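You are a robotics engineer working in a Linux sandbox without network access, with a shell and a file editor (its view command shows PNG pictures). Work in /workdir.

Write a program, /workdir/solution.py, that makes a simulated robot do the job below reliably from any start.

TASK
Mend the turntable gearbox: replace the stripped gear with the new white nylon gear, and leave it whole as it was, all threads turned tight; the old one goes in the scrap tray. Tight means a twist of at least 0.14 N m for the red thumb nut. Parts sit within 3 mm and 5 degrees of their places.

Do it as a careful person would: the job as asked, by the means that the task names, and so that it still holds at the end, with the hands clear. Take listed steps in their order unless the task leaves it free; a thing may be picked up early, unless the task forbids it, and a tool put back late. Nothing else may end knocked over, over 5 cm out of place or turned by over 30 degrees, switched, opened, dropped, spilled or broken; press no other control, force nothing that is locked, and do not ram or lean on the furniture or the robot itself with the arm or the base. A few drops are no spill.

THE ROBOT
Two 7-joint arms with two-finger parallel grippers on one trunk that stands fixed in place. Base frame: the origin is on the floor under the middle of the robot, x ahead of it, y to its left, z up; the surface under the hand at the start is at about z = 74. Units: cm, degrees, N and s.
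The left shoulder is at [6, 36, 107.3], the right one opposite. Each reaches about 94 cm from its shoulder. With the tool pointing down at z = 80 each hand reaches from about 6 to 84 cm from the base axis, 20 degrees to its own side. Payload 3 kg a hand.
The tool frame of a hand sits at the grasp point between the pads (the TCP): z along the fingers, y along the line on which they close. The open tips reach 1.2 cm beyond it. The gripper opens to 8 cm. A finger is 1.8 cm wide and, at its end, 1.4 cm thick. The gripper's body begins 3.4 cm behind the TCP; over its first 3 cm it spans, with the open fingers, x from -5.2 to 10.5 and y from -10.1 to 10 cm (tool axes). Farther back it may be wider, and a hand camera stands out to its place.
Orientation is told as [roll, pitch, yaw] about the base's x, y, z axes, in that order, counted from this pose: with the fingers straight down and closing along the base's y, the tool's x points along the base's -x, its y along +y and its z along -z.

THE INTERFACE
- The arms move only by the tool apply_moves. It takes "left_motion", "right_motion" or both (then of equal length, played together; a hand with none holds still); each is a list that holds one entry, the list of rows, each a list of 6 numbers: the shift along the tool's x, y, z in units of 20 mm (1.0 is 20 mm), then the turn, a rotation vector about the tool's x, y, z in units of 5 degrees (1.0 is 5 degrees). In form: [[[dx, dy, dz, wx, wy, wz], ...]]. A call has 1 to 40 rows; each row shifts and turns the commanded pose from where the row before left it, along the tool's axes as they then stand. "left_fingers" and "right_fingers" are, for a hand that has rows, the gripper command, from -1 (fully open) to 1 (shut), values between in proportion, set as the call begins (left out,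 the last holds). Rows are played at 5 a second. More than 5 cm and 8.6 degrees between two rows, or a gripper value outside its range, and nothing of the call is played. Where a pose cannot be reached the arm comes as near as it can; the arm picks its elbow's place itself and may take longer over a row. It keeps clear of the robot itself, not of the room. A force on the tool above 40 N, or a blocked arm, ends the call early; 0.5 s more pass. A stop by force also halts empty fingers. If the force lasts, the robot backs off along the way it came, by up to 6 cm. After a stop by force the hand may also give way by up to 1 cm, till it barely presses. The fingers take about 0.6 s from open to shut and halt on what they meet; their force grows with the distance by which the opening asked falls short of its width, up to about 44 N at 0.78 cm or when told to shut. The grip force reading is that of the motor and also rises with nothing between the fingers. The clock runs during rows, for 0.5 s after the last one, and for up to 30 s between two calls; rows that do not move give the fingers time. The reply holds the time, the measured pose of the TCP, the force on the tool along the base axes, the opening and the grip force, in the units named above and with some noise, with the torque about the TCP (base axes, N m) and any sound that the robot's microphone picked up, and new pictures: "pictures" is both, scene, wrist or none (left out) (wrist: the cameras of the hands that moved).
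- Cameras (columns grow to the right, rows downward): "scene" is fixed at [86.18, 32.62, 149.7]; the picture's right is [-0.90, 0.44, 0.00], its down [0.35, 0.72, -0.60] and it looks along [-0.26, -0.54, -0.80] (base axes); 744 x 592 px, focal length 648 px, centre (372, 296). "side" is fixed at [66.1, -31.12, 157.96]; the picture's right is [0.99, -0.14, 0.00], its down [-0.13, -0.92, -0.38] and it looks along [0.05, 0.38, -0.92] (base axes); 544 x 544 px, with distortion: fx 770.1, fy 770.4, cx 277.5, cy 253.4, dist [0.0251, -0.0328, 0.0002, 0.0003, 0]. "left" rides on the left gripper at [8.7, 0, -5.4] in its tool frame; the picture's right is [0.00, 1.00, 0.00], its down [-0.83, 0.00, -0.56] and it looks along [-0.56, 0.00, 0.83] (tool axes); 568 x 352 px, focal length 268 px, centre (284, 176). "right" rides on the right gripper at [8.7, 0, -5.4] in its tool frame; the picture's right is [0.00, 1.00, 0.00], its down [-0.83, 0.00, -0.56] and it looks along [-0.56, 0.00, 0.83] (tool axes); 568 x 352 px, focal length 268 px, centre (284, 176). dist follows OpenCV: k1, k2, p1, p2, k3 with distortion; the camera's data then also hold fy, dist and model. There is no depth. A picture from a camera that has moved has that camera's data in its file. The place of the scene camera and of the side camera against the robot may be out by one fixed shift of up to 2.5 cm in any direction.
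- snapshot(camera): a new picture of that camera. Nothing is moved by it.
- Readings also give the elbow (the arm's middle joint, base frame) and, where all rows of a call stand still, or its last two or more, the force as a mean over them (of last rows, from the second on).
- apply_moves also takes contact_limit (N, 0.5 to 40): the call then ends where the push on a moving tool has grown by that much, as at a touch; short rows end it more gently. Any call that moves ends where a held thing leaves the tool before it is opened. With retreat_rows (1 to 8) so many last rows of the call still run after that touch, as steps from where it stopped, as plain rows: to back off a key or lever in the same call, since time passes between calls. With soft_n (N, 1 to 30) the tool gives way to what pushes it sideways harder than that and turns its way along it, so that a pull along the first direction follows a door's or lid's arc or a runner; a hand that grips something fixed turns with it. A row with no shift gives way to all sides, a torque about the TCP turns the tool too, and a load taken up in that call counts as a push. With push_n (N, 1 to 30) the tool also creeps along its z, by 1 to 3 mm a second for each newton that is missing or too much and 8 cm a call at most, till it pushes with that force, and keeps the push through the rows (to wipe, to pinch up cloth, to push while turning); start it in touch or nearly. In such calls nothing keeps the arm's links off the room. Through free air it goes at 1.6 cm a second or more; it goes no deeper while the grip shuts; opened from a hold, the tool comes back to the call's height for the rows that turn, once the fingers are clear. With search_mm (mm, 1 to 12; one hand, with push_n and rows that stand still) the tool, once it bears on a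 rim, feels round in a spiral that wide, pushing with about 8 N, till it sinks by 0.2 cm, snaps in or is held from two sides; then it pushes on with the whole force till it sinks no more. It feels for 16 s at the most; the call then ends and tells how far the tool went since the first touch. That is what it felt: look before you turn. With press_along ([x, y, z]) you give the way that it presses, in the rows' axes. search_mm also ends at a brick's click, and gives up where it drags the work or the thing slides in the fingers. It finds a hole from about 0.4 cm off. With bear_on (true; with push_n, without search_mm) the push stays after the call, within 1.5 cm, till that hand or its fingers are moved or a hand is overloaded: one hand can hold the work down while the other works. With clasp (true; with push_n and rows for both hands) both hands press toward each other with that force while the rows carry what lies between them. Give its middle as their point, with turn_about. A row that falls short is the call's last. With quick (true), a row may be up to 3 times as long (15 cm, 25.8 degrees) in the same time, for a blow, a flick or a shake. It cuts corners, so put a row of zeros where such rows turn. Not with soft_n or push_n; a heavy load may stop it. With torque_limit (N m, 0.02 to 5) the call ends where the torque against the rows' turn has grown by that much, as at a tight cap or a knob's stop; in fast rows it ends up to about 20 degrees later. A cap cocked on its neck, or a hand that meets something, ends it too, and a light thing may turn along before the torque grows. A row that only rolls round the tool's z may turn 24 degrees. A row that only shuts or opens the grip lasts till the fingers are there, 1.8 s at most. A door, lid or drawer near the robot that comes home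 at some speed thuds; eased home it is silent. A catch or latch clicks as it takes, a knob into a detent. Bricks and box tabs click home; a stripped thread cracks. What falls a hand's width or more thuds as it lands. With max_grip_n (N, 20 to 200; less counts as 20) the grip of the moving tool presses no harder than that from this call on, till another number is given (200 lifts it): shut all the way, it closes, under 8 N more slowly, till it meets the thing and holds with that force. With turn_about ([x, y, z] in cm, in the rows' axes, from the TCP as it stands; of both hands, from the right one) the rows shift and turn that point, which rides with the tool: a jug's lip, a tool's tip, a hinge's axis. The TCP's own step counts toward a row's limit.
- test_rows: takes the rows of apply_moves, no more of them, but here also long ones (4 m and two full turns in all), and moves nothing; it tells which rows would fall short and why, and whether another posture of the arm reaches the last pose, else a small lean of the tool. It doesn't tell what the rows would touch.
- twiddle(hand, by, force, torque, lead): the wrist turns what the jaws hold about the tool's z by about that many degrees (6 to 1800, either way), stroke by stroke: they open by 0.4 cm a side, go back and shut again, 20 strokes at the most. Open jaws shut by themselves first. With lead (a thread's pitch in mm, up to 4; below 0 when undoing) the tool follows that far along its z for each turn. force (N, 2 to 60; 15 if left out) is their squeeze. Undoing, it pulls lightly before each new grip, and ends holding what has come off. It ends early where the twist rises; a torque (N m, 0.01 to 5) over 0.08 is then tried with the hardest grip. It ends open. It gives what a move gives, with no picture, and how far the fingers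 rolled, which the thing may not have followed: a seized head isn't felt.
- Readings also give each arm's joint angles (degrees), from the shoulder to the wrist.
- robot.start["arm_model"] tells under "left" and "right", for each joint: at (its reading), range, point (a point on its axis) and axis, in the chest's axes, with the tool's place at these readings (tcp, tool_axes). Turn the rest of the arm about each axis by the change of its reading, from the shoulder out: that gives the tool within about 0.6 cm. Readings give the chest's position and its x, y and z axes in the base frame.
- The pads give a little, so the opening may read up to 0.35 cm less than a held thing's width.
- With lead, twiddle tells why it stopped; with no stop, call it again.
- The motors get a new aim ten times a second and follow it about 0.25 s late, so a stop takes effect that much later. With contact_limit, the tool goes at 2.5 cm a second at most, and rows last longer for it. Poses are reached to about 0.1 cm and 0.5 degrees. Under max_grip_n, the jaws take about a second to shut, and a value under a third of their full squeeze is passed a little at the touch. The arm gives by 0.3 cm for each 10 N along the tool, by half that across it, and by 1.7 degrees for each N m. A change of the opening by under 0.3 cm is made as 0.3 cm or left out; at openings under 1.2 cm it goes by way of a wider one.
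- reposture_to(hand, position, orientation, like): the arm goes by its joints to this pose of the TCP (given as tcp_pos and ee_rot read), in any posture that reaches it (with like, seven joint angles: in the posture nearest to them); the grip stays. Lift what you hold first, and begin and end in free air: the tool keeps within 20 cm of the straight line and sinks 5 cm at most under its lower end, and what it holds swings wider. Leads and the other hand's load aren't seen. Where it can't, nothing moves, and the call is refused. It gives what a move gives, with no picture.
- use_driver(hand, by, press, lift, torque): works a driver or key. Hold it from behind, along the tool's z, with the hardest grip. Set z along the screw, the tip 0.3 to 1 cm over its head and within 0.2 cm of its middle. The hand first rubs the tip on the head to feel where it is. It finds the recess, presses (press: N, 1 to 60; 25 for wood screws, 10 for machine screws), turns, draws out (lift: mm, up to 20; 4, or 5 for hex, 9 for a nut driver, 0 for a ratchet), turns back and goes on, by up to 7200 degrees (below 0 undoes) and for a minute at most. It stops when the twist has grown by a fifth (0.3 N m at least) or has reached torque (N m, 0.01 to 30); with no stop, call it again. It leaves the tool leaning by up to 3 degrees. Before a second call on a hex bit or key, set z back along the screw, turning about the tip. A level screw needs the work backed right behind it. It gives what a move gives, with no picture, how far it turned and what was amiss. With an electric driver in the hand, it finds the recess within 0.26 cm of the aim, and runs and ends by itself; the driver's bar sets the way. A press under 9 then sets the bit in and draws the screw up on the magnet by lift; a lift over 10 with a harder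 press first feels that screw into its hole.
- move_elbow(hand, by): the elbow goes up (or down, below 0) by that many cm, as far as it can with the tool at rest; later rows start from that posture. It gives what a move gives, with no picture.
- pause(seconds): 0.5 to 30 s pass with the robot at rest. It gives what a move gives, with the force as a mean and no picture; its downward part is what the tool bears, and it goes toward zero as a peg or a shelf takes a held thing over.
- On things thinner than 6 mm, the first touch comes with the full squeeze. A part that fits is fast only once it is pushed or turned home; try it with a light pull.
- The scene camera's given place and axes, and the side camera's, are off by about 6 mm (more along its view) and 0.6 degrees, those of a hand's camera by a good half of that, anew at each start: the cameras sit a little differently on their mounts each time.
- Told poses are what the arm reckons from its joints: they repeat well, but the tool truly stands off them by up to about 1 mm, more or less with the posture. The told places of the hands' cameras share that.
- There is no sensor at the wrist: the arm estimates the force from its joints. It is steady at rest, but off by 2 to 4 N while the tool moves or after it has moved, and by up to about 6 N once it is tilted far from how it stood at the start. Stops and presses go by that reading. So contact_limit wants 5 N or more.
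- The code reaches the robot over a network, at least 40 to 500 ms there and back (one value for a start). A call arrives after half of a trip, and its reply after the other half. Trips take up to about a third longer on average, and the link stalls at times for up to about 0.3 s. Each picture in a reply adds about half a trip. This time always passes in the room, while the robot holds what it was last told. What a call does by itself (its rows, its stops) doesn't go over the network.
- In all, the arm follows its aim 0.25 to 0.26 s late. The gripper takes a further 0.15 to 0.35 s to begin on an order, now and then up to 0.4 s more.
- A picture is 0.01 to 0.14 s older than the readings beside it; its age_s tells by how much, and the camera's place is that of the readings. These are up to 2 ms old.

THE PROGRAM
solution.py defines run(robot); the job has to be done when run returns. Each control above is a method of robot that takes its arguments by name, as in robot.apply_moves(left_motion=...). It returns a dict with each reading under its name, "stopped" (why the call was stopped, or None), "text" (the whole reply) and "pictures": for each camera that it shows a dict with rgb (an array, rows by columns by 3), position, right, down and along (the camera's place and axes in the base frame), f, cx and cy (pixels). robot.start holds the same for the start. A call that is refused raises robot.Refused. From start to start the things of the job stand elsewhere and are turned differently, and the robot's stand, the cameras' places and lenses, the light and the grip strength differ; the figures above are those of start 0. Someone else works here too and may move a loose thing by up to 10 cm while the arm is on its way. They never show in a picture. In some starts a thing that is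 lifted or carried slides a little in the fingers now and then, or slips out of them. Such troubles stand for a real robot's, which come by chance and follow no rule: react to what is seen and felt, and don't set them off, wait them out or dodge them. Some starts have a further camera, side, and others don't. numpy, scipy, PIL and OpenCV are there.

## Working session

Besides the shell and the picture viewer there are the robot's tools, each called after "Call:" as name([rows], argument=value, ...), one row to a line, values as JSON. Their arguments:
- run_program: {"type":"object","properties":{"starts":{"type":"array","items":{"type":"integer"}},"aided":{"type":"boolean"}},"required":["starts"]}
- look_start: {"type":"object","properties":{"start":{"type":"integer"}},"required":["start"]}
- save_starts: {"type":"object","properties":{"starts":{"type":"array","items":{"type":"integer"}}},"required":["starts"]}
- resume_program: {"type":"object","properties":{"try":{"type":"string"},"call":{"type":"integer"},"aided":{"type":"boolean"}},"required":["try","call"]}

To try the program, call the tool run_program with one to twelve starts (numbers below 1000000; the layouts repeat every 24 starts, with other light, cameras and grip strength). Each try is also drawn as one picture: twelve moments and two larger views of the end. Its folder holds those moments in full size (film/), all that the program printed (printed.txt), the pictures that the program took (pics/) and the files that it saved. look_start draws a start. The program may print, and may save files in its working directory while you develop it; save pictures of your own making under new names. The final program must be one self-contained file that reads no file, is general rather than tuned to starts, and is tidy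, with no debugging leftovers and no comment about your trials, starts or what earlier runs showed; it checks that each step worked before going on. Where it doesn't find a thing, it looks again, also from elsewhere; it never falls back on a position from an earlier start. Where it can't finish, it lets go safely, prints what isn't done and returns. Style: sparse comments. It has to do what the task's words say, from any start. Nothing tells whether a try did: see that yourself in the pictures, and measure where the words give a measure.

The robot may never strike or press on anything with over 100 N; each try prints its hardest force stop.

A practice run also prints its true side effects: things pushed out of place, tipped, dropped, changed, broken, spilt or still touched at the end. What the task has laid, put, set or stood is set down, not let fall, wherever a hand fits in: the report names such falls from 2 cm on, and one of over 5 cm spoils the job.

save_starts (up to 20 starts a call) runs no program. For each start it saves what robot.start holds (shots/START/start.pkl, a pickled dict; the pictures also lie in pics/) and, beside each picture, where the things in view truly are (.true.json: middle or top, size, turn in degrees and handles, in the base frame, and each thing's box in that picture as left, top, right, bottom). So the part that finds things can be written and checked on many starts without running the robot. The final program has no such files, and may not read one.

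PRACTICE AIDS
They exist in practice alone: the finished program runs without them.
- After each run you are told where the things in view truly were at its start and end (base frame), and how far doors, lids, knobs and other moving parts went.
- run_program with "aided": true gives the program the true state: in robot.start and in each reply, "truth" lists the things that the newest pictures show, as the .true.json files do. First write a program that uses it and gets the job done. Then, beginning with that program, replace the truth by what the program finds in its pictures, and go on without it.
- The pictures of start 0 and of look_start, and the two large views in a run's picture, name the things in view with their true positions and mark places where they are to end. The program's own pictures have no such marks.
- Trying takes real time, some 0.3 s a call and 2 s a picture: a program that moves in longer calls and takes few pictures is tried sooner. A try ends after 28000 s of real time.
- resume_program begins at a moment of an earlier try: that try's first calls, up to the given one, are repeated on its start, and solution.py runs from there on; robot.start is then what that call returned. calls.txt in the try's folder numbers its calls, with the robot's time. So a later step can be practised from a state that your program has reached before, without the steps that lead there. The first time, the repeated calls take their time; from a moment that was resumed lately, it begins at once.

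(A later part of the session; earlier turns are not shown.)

```bash
cd /workdir; cat src/a_see.py
```

```text
"""Replace the stripped gear of the turntable gearbox. Units: cm, degrees, N."""
import itertools
import re
from collections import deque, namedtuple
from contextlib import suppress
from functools import partial

import cv2
import numpy as np
from scipy.ndimage import grey_dilation
from scipy.spatial.transform import Rotation

TABLE = 74.0

# Places along the gearbox from its middle, and heights above the table.
STUD, AXLE, BRASS, BLACK = 7.2, 0.3, -3.0, 3.7
DECK, COVER_Z, NUT_Z, STUD_TOP = 3.4, 5.5, 6.1, 6.8
TEETH = 36
HUB_Z, DISC_Z = 1.9, 0.7


# ---------------------------------------------------------------- geometry

def wrap(angle, middle=0.0, period=360.0):
    return (angle - middle + period / 2) % period - period / 2 + middle


def heading(v):
    return np.degrees(np.arctan2(v[..., 1], v[..., 0]))


def turned(yaw, pitch=0.0, roll=0.0):
    return Rotation.from_euler('xyz', [roll, pitch, yaw], degrees=True).as_matrix()


def pose_at(xy, z=TABLE, yaw=0.0):
    """A pose is x, y, z, yaw, pitch, roll."""
    return np.array([xy[0], xy[1], z, yaw, 0.0, 0.0])


def raised(pose, z):
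    return np.array([*pose[:2], z, *pose[3:]])


def placed(points, pose):
    return np.asarray(points, float) @ turned(*pose[3:]).T + pose[:3]


def along(pose, x, y=0.0):
    return placed([x, y, 0.0], pose)[:2]


def gap(a, b):
    return float(np.hypot(a[0] - b[0], a[1] - b[1]))


def stands(pose):
    """Whether a thing stands upright on the table."""
    return abs(pose[2] - TABLE) < 0.01 and not pose[4:].any()


def cylinder(radius, *heights, x=0.0):
    t = np.linspace(0, 2 * np.pi, 48, endpoint=False)
    return np.array([[x + radius * np.cos(a), radius * np.sin(a), z] for z in heights for a in t])


def rounded_box(length, width, height, radius):
    rays = np.array([v for v in itertools.product((0, 1, 2), repeat=3) if any(v)], float)
    corner = np.array([length, width, height]) / 2 - radius + radius * rays / np.linalg.norm(rays, axis=1)[:, None]
    return np.vstack([corner * s for s in itertools.product((-1, 1), repeat=3)]) + [0, 0, height / 2]


def plate(length, width, height, radius):
    return np.vstack([cylinder(radius, 0, height) + [sx * (length / 2 - radius), sy * (width / 2 - radius), 0]
                      for sx in (-1, 1) for sy in (-1, 1)])


def block(xs, ys, top):
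    return np.array(list(itertools.product(xs, ys, (0, top))), float)


def paint(image, points, value):
    corners = np.clip(np.round(points * 16), -30000, 30000).astype(np.int32)
    cv2.fillConvexPoly(image, cv2.convexHull(corners), value, shift=4)


# ---------------------------------------------------------------- the things

# Where the jaws take a part: the height of that place, its width, the opening to pass it and the tips' least height.
Grip = namedtuple('Grip', 'height width opening tips')
HUB, RIM = Grip(1.35, 1.4, 2.8, DISC_Z + 0.2), Grip(0.35, 3.45, 5.0, 0.2)
HEAD, EDGES = Grip(1.0, 2.08, 3.6, 0.2), Grip(0.3, 4.38, 6.4, 0.08)


class Part:
    """Convex solids over the part's foot, its colour, its seat, the tilts at which it can rest, and its grips."""

    def __init__(self, name, solids, colour, seat, tilts, *grips):
        self.name, self.colour, self.seat, self.tilts, self.grips = name, colour, seat, tilts, grips
        self.solids, self.points = np.array(solids), np.vstack(solids)
        self.size = np.ptp(self.points, axis=0)
        self.middle = np.array([0, 0, self.size[2] / 2])

    def grip(self, pose):
        return self.grips[0 if turned(*pose[3:])[2, 2] > 0.9 else -1]

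    def about(self, centre, angles):
        return np.array([*(centre - turned(*angles) @ self.middle), *angles], float)

    def lowest(self, pose):
        return placed(self.points, pose)[:, 2].min()

    def rested(self, pose):
        return raised(pose, pose[2] + TABLE - self.lowest(pose))


NEW_GEAR, OLD_GEAR = (
    Part(name, [cylinder(1.68, 0, DISC_Z), cylinder(0.7, DISC_Z, 2.0)], colour, (AXLE, 0, DECK), (0, 90, 130, 180), HUB, RIM)
    for name, colour in (('new gear', 'white'), ('stripped gear', 'tan')))
NUTS = [Part(name, [cylinder(1.065, 0.55, 1.44), cylinder(0.6, 0, 0.55)], 'red', (x, 0, NUT_Z), (0, 50, 90, 180), HEAD)
        for name, x in (('first nut', -STUD), ('second nut', STUD))]
COVER = Part('cover', [plate(17, 4.4, 0.6, 0.8)], 'veiled', (0, 0, COVER_Z), (0,), EDGES)
PARTS = [NEW_GEAR, OLD_GEAR, COVER, *NUTS]

GEARBOX_BLOCKS = [block((-8.5, 8.5), (-3.4, 3.4), DECK), block((-6.5, -3.5), (3, 7), DECK),
                  *(cylinder(0.8, 0, STUD_TOP, x=x) for x in (-STUD, STUD)),
                  *(cylinder(0.6, 0, DECK + 2.4, x=x) for x in (BRASS, AXLE, BLACK)),
                  *(cylinder(radius, 0, DECK + DISC_Z, x=x) for x, radius in ((-5.1, 0.8), (BRASS, 1.45), (BLACK, 1.55)))]
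TRAY_FLOOR = 0.4
TRAY_BLOCKS = [block((-5.5, 5.5), (-4.25, 4.25), TRAY_FLOOR),
               *(block((5.2 * s, 5.5 * s), (-4.25, 4.25), 2.8) for s in (-1, 1)),
               *(block((-5.5, 5.5), (3.95 * s, 4.25 * s), 2.8) for s in (-1, 1))]


# ---------------------------------------------------------------- seeing

# A convex solid, the picture channel in which it stands out, and its colour class.
Shape = namedtuple('Shape', 'points channel colour')

BODY = [Shape(rounded_box(17.0, 6.8, DECK - 0.11, 0.41) + [0, 0, 0.11], 'cool', 'cool')]
NUT = [Shape(solid, 'warm', 'red') for solid in NUTS[0].solids]
TRAY = [Shape(plate(11.0, 8.5, 2.8, 0.8), 'warm', 'red')]
BORE = [Shape(cylinder(0.25, HUB_Z), 'dark', None)]


class Eye:
    """What is learnt about a hand's camera: the table's colour in it, and how it sits on its mount."""

    def __init__(self):
        self.tint = None
        self.mount = np.zeros(6)


class View:
    """A picture, balanced so that the table is neutral."""

    def __init__(self, picture, eye):
        self.eye = eye
        self.origin = np.array(picture['position'], float)
        self.axes = np.array([picture['right'], picture['down'], picture['along']], float).T
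        self.focal = picture['f']
        self.centre = np.array([picture['cx'], picture['cy']]) - 0.5
        rgb = cv2.GaussianBlur(picture['rgb'].astype(np.float32), (0, 0), 0.7) + 6
        self.size = np.array(rgb.shape[1::-1])
        chroma = np.log(rgb[..., ::2] / rgb[..., 1:2])
        if eye.tint is None:
            counts, *bins = np.histogram2d(*chroma.reshape(-1, 2).T, bins=20, range=[[-1, 1]] * 2)
            warm = bins[0][:-1, None] - bins[1][None, :-1] > 0.25
            peak = np.unravel_index(np.argmax(counts * (1 + 9 * warm)), counts.shape)
            eye.tint = np.array([b[i] + 0.05 for b, i in zip(bins, peak)])
        like = (np.abs(chroma - eye.tint) < [0.1, 0.15]).all(axis=2)
        if like.mean() > 0.15:
            eye.tint = np.median(chroma[like], axis=0)
        a, b = np.moveaxis(chroma - eye.tint, 2, 0)
        green = rgb[..., 1]
        self.channels = {'warm': green * (np.exp(a) - 1), 'cool': green * (np.exp(b) - np.exp(a)), 'dark': -green}
        greener = cv2.GaussianBlur(a + b - 0.13 * (b - a), (0, 0), 1.5) < -0.025
        self.masks = {
            'red': (a > 0.3) & (b > -0.13),
            'blue': (b - a > 0.62) & (b - a < 1.15),
            'cool': (b - a > 0.17) & (a < 0.02),
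            'white': (b - a > 0.25) & (b - a < 0.62) & (a < 0) & (green > 0.4 * np.median(green)),
            'tan': (a + b < -0.11) & (b > -0.45) & (np.abs(a + 0.04) < 0.11),
            'veiled': (b - a > 0.11) & (b - a < 0.8) & (a < -0.05) & greener,
        }
        self.masks['wood'] = (np.abs(a) < 0.1) & (np.abs(b) < 0.15) & ~self.masks['tan'] & ~self.masks['veiled']

    def frame(self, mount=None):
        mount = self.eye.mount if mount is None else mount
        return self.origin + self.axes @ mount[:3], self.axes @ cv2.Rodrigues(np.radians(mount[3:]))[0]

    def project(self, points, mount=None):
        origin, axes = self.frame(mount)
        q = (points - origin) @ axes
        return self.centre + self.focal * q[..., :2] / np.maximum(q[..., 2:], 0.5)

    def hit(self, pixels, z):
        origin, axes = self.frame()
        rays = np.column_stack([(pixels - self.centre) / self.focal, np.ones(len(pixels))]) @ axes.T
        return origin + rays * ((z - origin[2]) / np.minimum(rays[:, 2], -0.05))[:, None]

    def shows(self, pixels, margin=2):
        return ((pixels > margin) & (pixels < self.size - 1 - margin)).all(axis=-1)

    def sample(self, image, pixels):
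        uv = np.atleast_3d(pixels.astype(np.float32).T).T
        return cv2.remap(image.astype(np.float32), uv[..., 0], uv[..., 1], cv2.INTER_LINEAR).reshape(pixels.shape[:-1])

    def share(self, colour, points):
        return float(self.sample(self.masks[colour], self.project(np.reshape(points, (-1, 3)))).mean())

    def blobs(self, colour, z, length, width):
        """Poses of the patches of a colour that have about this size when laid on the plane z."""
        mask = cv2.morphologyEx(self.masks[colour].astype(np.uint8), cv2.MORPH_OPEN, np.ones((3, 3), np.uint8))
        mask = cv2.morphologyEx(mask, cv2.MORPH_CLOSE, np.ones((5, 5), np.uint8))
        for contour in cv2.findContours(mask, cv2.RETR_EXTERNAL, cv2.CHAIN_APPROX_NONE)[0]:
            flat = self.hit(contour[:, 0].astype(float), z)[:, :2].astype(np.float32)
            middle, (a, b), angle = cv2.minAreaRect(flat)
            if length[0] < max(a, b) < length[1] and width[0] < min(a, b) < width[1]:
                yield pose_at(middle, yaw=angle + 90 * (a < b))

    def outline(self, shape, pose):
        """Points of a shape along its outline, their pixels and the outward normals there."""
        pixels = self.project(placed(shape.points, pose))
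        hull = cv2.convexHull(pixels.astype(np.float32), returnPoints=False)[:, 0]
        hull = np.append(hull, hull[0])
        sides = np.diff(pixels[hull], axis=0)
        lengths = np.linalg.norm(sides, axis=1) + 1e-9
        ends = np.cumsum(lengths)
        marks = (np.arange(n := int(np.clip(ends[-1] / 1.5, 16, 160))) + 0.5) * ends[-1] / n
        k = np.searchsorted(ends, marks)
        t = (1 - (ends[k] - marks) / lengths[k])[:, None]
        points = shape.points[hull[k]] * (1 - t) + shape.points[hull[k + 1]] * t
        normals = sides[k, ::-1] * [1, -1] / lengths[k, None]
        return points, self.project(placed(points, pose)), normals

    def edges(self, shape, pose, reach, others=()):
        """The edges near a shape's outline where no other shape joins it, and the number of places searched."""
        points, pixels, normals = self.outline(shape, pose)
        seen = self.shows(pixels, 4)
        for other in others:
            _, rim, out = self.outline(other, pose)
            seen &= (pixels @ out.T - (rim * out).sum(axis=1)).max(axis=1) > 2
        if not seen.any():
            return points[seen], pixels[seen], normals[seen], 0
        points, pixels, normals = points[seen], pixels[seen], normals[seen]
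        steps = np.arange(-reach - 1.5, reach + 1.6, 0.5)
        lines = pixels[:, None] + steps[:, None] * normals[:, None]
        profile = self.sample(self.channels[shape.channel], lines)
        fall = (profile[:, :-4] - profile[:, 4:]) * self.shows(lines[:, 2:-2])
        rank = fall * (1 - 0.4 * (steps[2:-2] / reach) ** 2)
        if shape.colour:
            rank = rank * self.sample(self.masks[shape.colour], lines[:, 2:-2] - 2 * normals[:, None])
        k = np.clip(np.argmax(rank, axis=1), 1, fall.shape[1] - 2)
        rows = np.arange(len(k))
        before, peak, after = fall[rows, k - 1], fall[rows, k], fall[rows, k + 1]
        bend = np.minimum(before - 2 * peak + after, -1e-6)
        offset = steps[k + 2] + 0.5 * np.clip((before - after) / (2 * bend), -1.5, 1.5)
        good = (rank[rows, k] > 5) & (np.abs(offset) < reach)
        return points[good], (pixels + offset[:, None] * normals)[good], normals[good], len(rows)


def fit(views, shapes, pose, slack, reaches=(8, 4, 2, 2), calibrate=False):
    """Move a pose, within its slack, till the shapes' outlines lie on the pictures' edges.

    Returns the pose and the share of the outlines that was matched. With calibrate, the camera's mount is fitted too.
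    """
    eye = views[0].eye
    x = np.concatenate([pose, np.zeros(6)]).astype(float)
    prior, mount = x.copy(), eye.mount.copy()
    slack = np.concatenate([slack, np.repeat([0.4, 0.5], 3) * calibrate])
    free = np.flatnonzero(slack)
    score = 0.0
    for reach in reaches:
        found = [(view, *view.edges(shape, x[:6], reach, [s for s in shapes if s is not shape]))
                 for view in views for shape in shapes]
        searched = sum(f[4] for f in found)
        found = [f for f in found if len(f[1])]
        if sum(len(f[1]) for f in found) < 8:
            return x[:6], 0.0

        def misfit(x):
            return np.concatenate([
                ((view.project(placed(points, x[:6]), mount + x[6:] if calibrate else None) - pixels) * normals).sum(axis=1)
                for view, points, pixels, normals, _ in found])

        error = misfit(x)
        slope = np.column_stack([(misfit(x + 1e-3 * np.eye(12)[i]) - error) / 1e-3 for i in free])
        step = np.zeros(len(free))
        for scale in (reach, reach / 2, reach / 3, reach / 3, reach / 3):
            weight = 1 / (1 + ((error + slope @ step) / scale) ** 2) ** 2
            step = -np.linalg.solve(slope.T @ (weight[:, None] * slope) + np.diag(slack[free] ** -2.0),
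                                    slope.T @ (weight * error) + (x - prior)[free] / slack[free] ** 2)
        x[free] += step
        if calibrate:
            eye.mount = mount + x[6:]
        score = float((np.abs(error + slope @ step) < 1.2).sum() / searched)
    return x[:6], score


FLAT = np.array([2.0, 2.0, 0, 10.0, 0, 0])
ROUND = np.array([2.0, 2.0, 0, 0, 0, 0])


def find_bore(view, pose, span):
    """The pose of a gear near this one, from the dark spot in its hub, and that spot's contrast."""
    steps = np.arange(-span, span + 0.01, 0.05)
    shifts = np.array([[x, y, 0] for x in steps for y in steps])

    def darkness(radius):
        ring = placed(cylinder(radius, HUB_Z)[::4], pose)
        return view.sample(view.channels['dark'], view.project(ring + shifts[:, None]))

    contrast = 1 - (darkness(0.1).mean(axis=1) - 1) / (np.sort(darkness(0.45), axis=1)[:, -2] - 1)
    best = np.argmax(contrast)
    pose, score = fit([view], BORE, pose + [*shifts[best], 0, 0, 0], ROUND / 10, (3, 2, 2))
    return pose, contrast[best] * (score > 0.6)


def tooth_angle(view, pose):
    """The direction of one of a gear's teeth."""
    t = np.linspace(0, 2 * np.pi, 360, endpoint=False)
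    ring = np.column_stack([1.66 * np.cos(t), 1.66 * np.sin(t), np.full(len(t), DISC_Z)]) + pose[:3]
    light = -view.sample(view.channels['dark'], view.project(ring))
    return np.degrees(np.angle(np.sum((light - light.mean()) * np.exp(1j * TEETH * t)))) / TEETH


def best_of(found, least):
    found = [f for f in found if f[1] > least]
    return max(found, key=lambda f: f[1])[0] if found else None


def facing(views, case):
    """The gearbox's pose, turned so that its x runs from the brass gear to the black one."""
    votes = 0
    for view in views:
        brass, black = (view.project(placed(cylinder(1.0, DECK + DISC_Z, x=x), case)) for x in (-3.3, 3.3))
        if view.shows(brass).all() and view.shows(black).all():
            cool = view.channels['cool']
            votes += np.clip(np.median(view.sample(cool, black)) - np.median(view.sample(cool, brass)), -15, 15)
    return pose_at(case, yaw=wrap(case[3] + 180 * (votes < 0)))


def find_case(views, shapes):
    pose = best_of([fit([view], BODY, guess, FLAT + [0, 0, 0.5, 0, 0, 0], (12, 12, 8, 6, 4, 3, 2))
                    for view in views for guess in view.blobs('blue', TABLE + 2, (14, 25), (5, 14))], 0.5)
    return None if pose is None else fit(views, shapes, pose, FLAT, (8, 8, 4, 4))[0]


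def find_tray(views):
    return best_of([fit([view], TRAY, guess, FLAT, (10, 6, 3, 2))
                    for view in views for guess in view.blobs('red', TABLE + 1.4, (9, 17), (6, 14))], 0.35)


def cover_facing(views, cover):
    """The cover's pose, turned so that its holes lie as the gearbox's axles do."""
    def clearness(pose):
        holes = [placed(cylinder(0.12, 0.3, x=x)[::8], pose) for x in (-STUD, BRASS, AXLE, BLACK, STUD)]
        return -sum(view.sample(view.channels['cool'], view.project(np.vstack(holes))).sum() for view in views)

    ways = [pose_at(along(cover, x, y), yaw=cover[3] + turn)
            for turn in (0, 180) for x in np.arange(-0.2, 0.21, 0.05) for y in (-0.1, 0, 0.1)]
    return pose_at(cover, yaw=max(ways, key=clearness)[3])


class Search:
    """Finds how a part lies, by laying its silhouette on its colour in some pictures; other solids are left out."""

    def __init__(self, views, part, others=()):
        self.views, self.part, self.evidence = views, part, []
        for view in views:
            own = cv2.morphologyEx(view.masks[part.colour].astype(np.uint8), cv2.MORPH_OPEN, np.ones((3, 3), np.uint8))
            evidence = np.where(own, 1, np.where(view.masks['wood'], -1, -0.3)).astype(np.float32)
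            for points in others:
                paint(evidence, view.project(points), -0.01)
            self.evidence.append(evidence)

    def silhouettes(self, pose, margin=1):
        solids = placed(self.part.solids, pose)
        for view, evidence in zip(self.views, self.evidence):
            pixels = view.project(solids)
            low, high = np.clip([pixels.min(axis=(0, 1)) - margin, pixels.max(axis=(0, 1)) + margin + 1], 0, view.size).astype(int)
            if (high - low).min() > margin:
                inside = np.zeros((high - low)[::-1], np.uint8)
                for solid in pixels:
                    paint(inside, solid - low, 1)
                yield inside, evidence[low[1]:high[1], low[0]:high[0]]

    def gain(self, pose):
        return sum((inside * evidence).sum() for inside, evidence in self.silhouettes(pose))

    def score(self, pose):
        """The share of the silhouette that has the part's colour, less the share of its surroundings that has."""
        sums = np.array([0, 50.0, 0, 1])
        for inside, evidence in self.silhouettes(pose, 6):
            around = cv2.dilate(inside, np.ones((11, 11), np.uint8)) - inside
            own = evidence > 0
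            sums += [(inside * own).sum(), (inside * np.abs(evidence)).sum(), (around * own).sum(), around.sum()]
        return sums[0] / sums[1] - sums[2] / sums[3]

    def refine(self, pose, free, resting=False, steps=(0.8, 0.4, 0.2, 0.1, 0.05, 0.025)):
        part, best = self.part, self.gain(pose)
        units = np.diag([1, 1, 1, *(100 / part.size[[0, 0, 1]])])[list(free)]
        for step in steps:
            for _ in range(12):
                start = best
                for change in np.vstack([units, -units]) * step:
                    trial = part.about(placed(part.middle, pose) + turned(pose[3]) @ change[:3], pose[3:] + change[3:])
                    trial = part.rested(trial) if resting else trial
                    if (gain := self.gain(trial)) > best + 1:
                        pose, best = trial, gain
                if best == start:
                    break
        return pose

    def guesses(self):
        part = self.part
        for view, evidence in zip(self.views, self.evidence):
            for contour in cv2.findContours((evidence > 0).astype(np.uint8), cv2.RETR_EXTERNAL, cv2.CHAIN_APPROX_SIMPLE)[0]:
                poses = []
                for z in TABLE + part.middle[2] + np.array([0, 1.5, 3.5, 5, 6.5]):
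                    middle, sides, angle = cv2.minAreaRect(view.hit(contour[:, 0].astype(float), z)[:, :2].astype(np.float32))
                    if 0.4 < min(sides) / part.size[1] < 2 and 0.3 < max(sides) / part.size[0] < 2.4:
                        poses.append(part.about(np.array([*middle, z]), (angle + 90 * (sides[0] < sides[1]), 0, 0)))
                if poses:
                    yield max(poses, key=self.gain)

    def leads(self, hints=()):
        """The few likeliest places, the best first."""
        found = []
        for guess in sorted([*hints, *self.guesses()], key=self.score, reverse=True)[:10]:
            guess = self.refine(guess, range(4), steps=(0.8, 0.4, 0.2))
            if all(gap(guess, other) > 1.5 for other in found):
                found.append(guess)
        return [pose for pose in sorted(found, key=self.score, reverse=True)[:3] if self.score(pose) > 0.4]

    def attitude(self, lead):
        """How the part lies near a lead; at rest on the table is taken to be likelier than propped up."""
        part, centre = self.part, placed(self.part.middle, lead)
        starts = [max((part.about(centre, (lead[3] + turn, tilt, 0)) for turn in range(0, 360, 30)), key=self.gain)
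                  for tilt in (*part.tilts, 20)]
        resting = max((self.refine(part.rested(pose), (0, 1, 3), True) for pose in starts[:-1]), key=self.gain)
        propped = max((self.refine(pose, range(6)) for pose in starts), key=self.gain)
        return resting if self.gain(resting) > 0.94 * self.gain(propped) else propped
```

```bash
cd /workdir; cat src/b_move.py
```

```text
# ---------------------------------------------------------------- moving

DOWN = np.diag([-1.0, 1.0, -1.0])
CLEAR = TABLE + 11.5
REACH = 78.6
SWING = 120.0
PITCHES = range(-24, 45, 4)


def tip_depth(pitch):
    """How far the fingers reach below the TCP."""
    return 1.3 * np.cos(np.radians(pitch)) + 0.9 * abs(np.sin(np.radians(pitch)))


def righting(pitch, tilt):
    """The pitch that brings a thing most nearly upright which is tilted so in a hand of this pitch, and the tilt left."""
    best = float(np.clip(pitch - tilt, PITCHES[0], PITCHES[-1]))
    return best, abs(tilt + best - pitch)


class Trouble(Exception):
    pass


class Lost(Trouble):
    def __init__(self, message, part, place):
        super().__init__(message)
        self.part, self.place = part, place


class Hand:
    def __init__(self, robot, name):
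        self.robot, self.name = robot, name
        self.side = 1 if name == 'left' else -1
        self.shoulder = np.add(robot.start['chest position'], robot.start['arm_model'][name]['point'][0])[:2]
        self.eye = Eye()
        # The held part, its width, and its foot and axes as seen from the hand.
        self.holding, self.held_width, self.offset, self.axes = None, 0.0, np.zeros(3), np.eye(3)
        self.opening = 8.0
        self.unloaded = deque([0.0], 9)
        self.read(robot.start)
        self.aim = self.pose.copy()

    def read(self, reply):
        place = reply[self.name + '_tcp_pos']
        roll, pitch, yaw = reply[self.name + '_ee_rot']
        wrist = reply[self.name + '_joint angles'][6]
        self.pose = np.array([*place, wrap(yaw, self.bearing(place) + self.side * wrist), pitch, roll])
        self.width = reply[self.name + '_grip_width']
        self.force = np.array(reply[self.name + '_force'])
        return reply

    def call(self, control, **arguments):
        try:
            return self.read(control(**arguments))
        except self.robot.Refused as refusal:
            raise Trouble('the %s hand refused: %s' % (self.name, refusal)) from None

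    def bearing(self, xy):
        return heading(np.asarray(xy)[..., :2] - self.shoulder)

    def distance(self, xy):
        return np.linalg.norm(np.asarray(xy)[..., :2] - self.shoulder, axis=-1)

    def mid_yaw(self, xy):
        """The yaw at which the wrist has as much room either way."""
        return self.bearing(xy) - 45 * self.side

    def yaw_along(self, xy, yaw):
        """The one of yaw and its opposite that suits the wrist, looking outward if it can."""
        return wrap(yaw, self.bearing(xy) - 20 * self.side, 180)

    def reach(self, xy, yaw, pitch):
        return REACH - 16 * np.sin(np.radians(pitch)) * np.cos(np.radians(yaw - self.bearing(xy)))

    def can_stand(self, xy, yaw, pitch):
        return (self.distance(xy) < self.reach(xy, yaw, pitch)) & (np.abs(wrap(yaw - self.mid_yaw(xy))) < 140 - abs(pitch) / 2)

    def within_reach(self, xy, reach=REACH):
        return self.shoulder + (xy[:2] - self.shoulder) * min(1.0, reach / self.distance(xy))

    def play(self, poses, opening=None, **options):
        """Run through poses, one a row. Returns whether a limit among the options ended it early."""
        for first in range(0, len(poses), 40):
            rows, last = [], self.aim
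            for pose in poses[first:first + 40]:
                a, b = turned(*last[3:]) @ DOWN, turned(*pose[3:]) @ DOWN
                turn = Rotation.from_matrix(a.T @ b).as_rotvec(degrees=True)
                rows.append([float(v) for v in (*((pose[:3] - last[:3]) @ a / 2), *(turn / 5))])
                last = pose
            if opening is not None:
                options[self.name + '_fingers'] = float(1 - opening / 4)
            stopped = self.call(self.robot.apply_moves, **{self.name + '_motion': [rows]}, **options)['stopped']
            self.aim = self.pose.copy() if stopped or 'push_n' in options else np.array(last, float)
            if not (stopped or self.holding or options):
                self.unloaded.append(self.force[2])
            self.check_hold()
            if stopped and not {'contact_limit', 'push_n'} & set(options):
                raise Trouble('the %s hand was stopped: %s' % (self.name, stopped))
            if stopped:
                return True
        return False

    def check_hold(self):
        if self.holding and self.width < 0.5 * self.held_width:
            part = self.holding
            with suppress(Trouble):
                self.release()
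            raise Lost('the %s slipped out of the %s hand' % (part.name, self.name), part, pose_at(self.pose))

    def move(self, pose, step=3.0, turn=20.0, ease=False, **options):
        change = pose - self.aim
        if np.abs([*change[4:], *pose[4:]]).max() > 0.5 or np.linalg.norm(change[:3]) > 0.4:
            turn = min(turn, 8.0)
        count = max(np.linalg.norm(change[:3]) / step, np.abs(change[3:]).sum() / turn, 0.5)
        t = np.linspace(0, 1, int(np.ceil(count * (1.5 if ease else 1))) + 1)[1:]
        poses = [self.aim + change * k for k in (t * t * (3 - 2 * t) if ease else t)]
        for between in poses[:-1]:
            between[:2] = self.within_reach(between, self.reach(between, *between[3:5]) + 1)
        return self.play(poses, **options)

    def shift(self, dz=0.0, dyaw=0.0, **options):
        return self.move(self.aim + [0, 0, dz, dyaw, 0, 0], **options)

    def to_height(self, z, **options):
        return self.shift(z - self.aim[2], **options)

    def travel(self, pose, **options):
        """Up to a clear height, then over to a pose at least as high."""
        if self.aim[2] < CLEAR - 0.2:
            self.to_height(CLEAR, step=2.0, ease=True)
        self.move(pose, ease=True, **options)
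        if np.linalg.norm(self.pose[:3] - pose[:3]) > 0.5:
            self.play([pose] * 5)
        if np.linalg.norm(self.pose[:3] - pose[:3]) > 1.5:
            self.aim = self.pose.copy()
            raise Trouble('the %s hand fell short of its aim' % self.name)

    def settle(self, pose, tolerance=0.025):
        """Come to a pose closely; little hops free the joints' friction."""
        before = self.force
        self.move(pose, step=1.0)
        for _ in range(6):
            error = self.pose - pose
            if np.hypot(*error[:2]) < tolerance and abs(error[2]) < 0.08 and np.abs(error[3:]).max() < 0.3:
                break
            if np.linalg.norm(self.force - before) > 9:
                break
            self.aim += 0.6 * np.clip(error, *np.outer((-1, 1), [0.2] * 3 + [1] * 3))
            self.play([pose + [0, 0, dz, 0, 0, 0] for dz in (0.25, 0.1, 0)])

    def lower(self, z, slack=0.25):
        """Down through what ought to be free air. Returns whether the hand met something within the slack."""
        for _ in range(2):
            self.to_height(z, step=0.5, contact_limit=10)
            if self.pose[2] < z + 0.25:
                return False
        if self.pose[2] > z + slack:
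            raise Trouble('the %s hand met something on its way down' % self.name)
        return True

    def touch(self, z):
        """Down till the hand bears on something, to z at the most. Returns the height reached."""
        for _ in range(4):
            before = self.pose[2]
            if not self.to_height(z, step=0.12, contact_limit=6) or self.pose[2] > before - 0.15:
                break
        return self.pose[2]

    def jaws(self, opening, **options):
        self.play([self.aim.copy()], opening, **options)

    def grip(self, part, place, force=40, slack=0.25):
        grip = part.grip(place)
        self.opening = grip.opening
        self.jaws(0, max_grip_n=force)
        if self.width > grip.width + 0.2:
            self.jaws(0)
        if abs(self.width - grip.width) > slack or self.width < 0.5:
            self.jaws(self.opening)
            raise Lost('the %s hand missed the %s' % (self.name, part.name), part, place)
        axes = turned(*self.pose[3:])
        self.holding, self.held_width, self.axes = part, self.width, axes.T @ turned(*place[3:])
        self.offset = (placed([0, 0, grip.height], place) - self.pose[:3]) @ axes * [1, 0, 1] - self.axes[:, 2] * grip.height

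    def take(self, part, place, pose, exact=True):
        """From above a part's place, go down to a pose and grip it there; a part that lies anyhow is taken anyhow."""
        if not self.lower(pose[2] + 0.3, 0.25 if exact else 0.8):
            self.settle(pose, 0.04)
        self.grip(part, place, slack=0.25 if exact else 3)

    def twist(self):
        return heading(self.axes[:, 0])

    def placing(self, place, yaw):
        """The pose that puts the held part at a place."""
        tcp = place[:3] - turned(yaw) @ self.offset
        return pose_at(tcp, tcp[2], yaw)

    def release(self):
        part, self.holding = self.holding, None
        if part:
            self.jaws(self.opening)
            if self.width < self.opening - 0.3:
                self.jaws(self.opening)
            self.aim[2] = self.pose[2]

    def is_anchored(self):
        """Lift a little: does the gearbox's weight hang on what the hand holds? If so, go back down."""
        start, pulls = self.pose[2], []
        for rise, least in ((0.4, 6.0), (0.7, 5.0), (1.0, 4.0)):
            self.to_height(start + rise, step=0.15)
            self.read(self.robot.pause(seconds=0.5))
            pulls.append(np.median(self.unloaded) - self.force[2])
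            if np.mean(pulls) > least:
                self.to_height(start, step=0.2)
                return True
        return False

    def twiddle(self, **options):
        """Returns why it stopped and how far the fingers rolled."""
        reply = self.call(self.robot.twiddle, hand=self.name, **options)
        self.aim = self.pose.copy()
        rolled = re.search(r'fingers rolled: -?([\d.]+)', reply['text'])
        return reply['stopped'] or '', float(rolled[1]) if rolled else 0.0

    def look(self):
        self.read(self.robot.pause(seconds=0.5))
        reply = self.robot.snapshot(camera=self.name)
        self.check_hold()
        return View(reply['pictures'][self.name], self.eye)


# ---------------------------------------------------------------- room on the table

CELL, CORNER, CELLS = 0.5, np.array([35.0, -65.0]), (150, 260)
LOW, TALL = 4.3, 8.7


def cell_of(points):
    return (points[..., :2] - CORNER) / CELL


def value_at(field, points):
    index = np.clip(np.round(cell_of(points)).astype(int), 0, np.array(CELLS) - 1)
    return field[index[..., 0], index[..., 1]]


def distances(free):
    return cv2.distanceTransform(free.astype(np.uint8), cv2.DIST_L2, 5) * CELL


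class Table:
    """Where the table is, and how high clutter stands: all that no picture shows in front of bare wood or known things."""

    def __init__(self, views, known):
        grid = CORNER + CELL * np.moveaxis(np.indices(CELLS), 0, 2)
        empty = np.zeros((2, *CELLS), bool)
        for view in views:
            bare = cv2.morphologyEx(view.masks['wood'].astype(np.uint8), cv2.MORPH_OPEN, np.ones((3, 3), np.uint8))
            for points in known:
                paint(bare, view.project(points), 1)
            for level, z in enumerate((0.3, LOW)):
                empty[level] |= view.sample(bare, view.project(np.dstack([grid, np.full(CELLS, TABLE + z)]))) > 0.5
        _, labels, stats, _ = cv2.connectedComponentsWithStats(empty[0].astype(np.uint8))
        top = np.zeros(CELLS, np.uint8)
        paint(top, np.argwhere(labels == 1 + np.argmax(stats[1:, cv2.CC_STAT_AREA]))[:, ::-1], 1)
        self.inland = distances(top)
        low, tall = ~empty & (self.inland > 1.5)
        self.clutter = np.where(tall & (distances(~low) < 1.5), TALL, LOW * low)


class Obstacles:
    """Heights of the clutter and of known solids, with sloping sides, and the distance to the nearest of either."""

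    def __init__(self, table, solids):
        heights = np.zeros(CELLS, np.float32)
        for points in sorted(solids, key=lambda points: points[:, 2].max()):
            paint(heights, cell_of(points)[:, ::-1], float(points[:, 2].max() - TABLE))
        slope = -3 * np.maximum(CELL * np.hypot(*np.indices((9, 9)) - 4) - 0.3, 0)
        self.clutter, self.solids = (TABLE + grey_dilation(h, structure=slope) for h in (table.clutter, heights))
        self.room = distances(heights + table.clutter == 0)

    def crowding(self, spots, z, yaw, pitch, opening):
        """How far the hand would come too near to things, at each of some spots."""
        body = np.array([[x, y, h] for x in np.linspace(-10.5, 5.2, 11) for y in np.linspace(-10.1, 10.1, 15)
                         for h in (3.4, 5.5, 8) if h < 4 or x in (-10.5, 5.2)])
        fingers = np.array([[x, s * (opening / 2 + y), h] for x in (-0.9, 0.9) for s in (-1, 1)
                            for y, h in ((0, -1.2), (1.4, -1.2), (2.8, 1.5))])
        corner = (np.abs(body[:, 0]) > 4.5) & (np.abs(body[:, 1]) > 5)
        points = placed(np.vstack([body, fingers]), np.array([0, 0, z, yaw, pitch, 0]))
        xy = spots[:, None, :2] + points[:, :2]
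        soft = np.clip(value_at(self.clutter, xy) - points[:, 2], 0, 1.3) @ np.append(np.where(corner, 0.15, 1), [5] * len(fingers))
        hard = np.maximum(value_at(self.solids, xy) - points[:, 2], 0) * np.append(np.where(corner, 0.4, 1), [1] * len(fingers))
        return 0.5 * soft + 10 * hard.max(axis=1)
```

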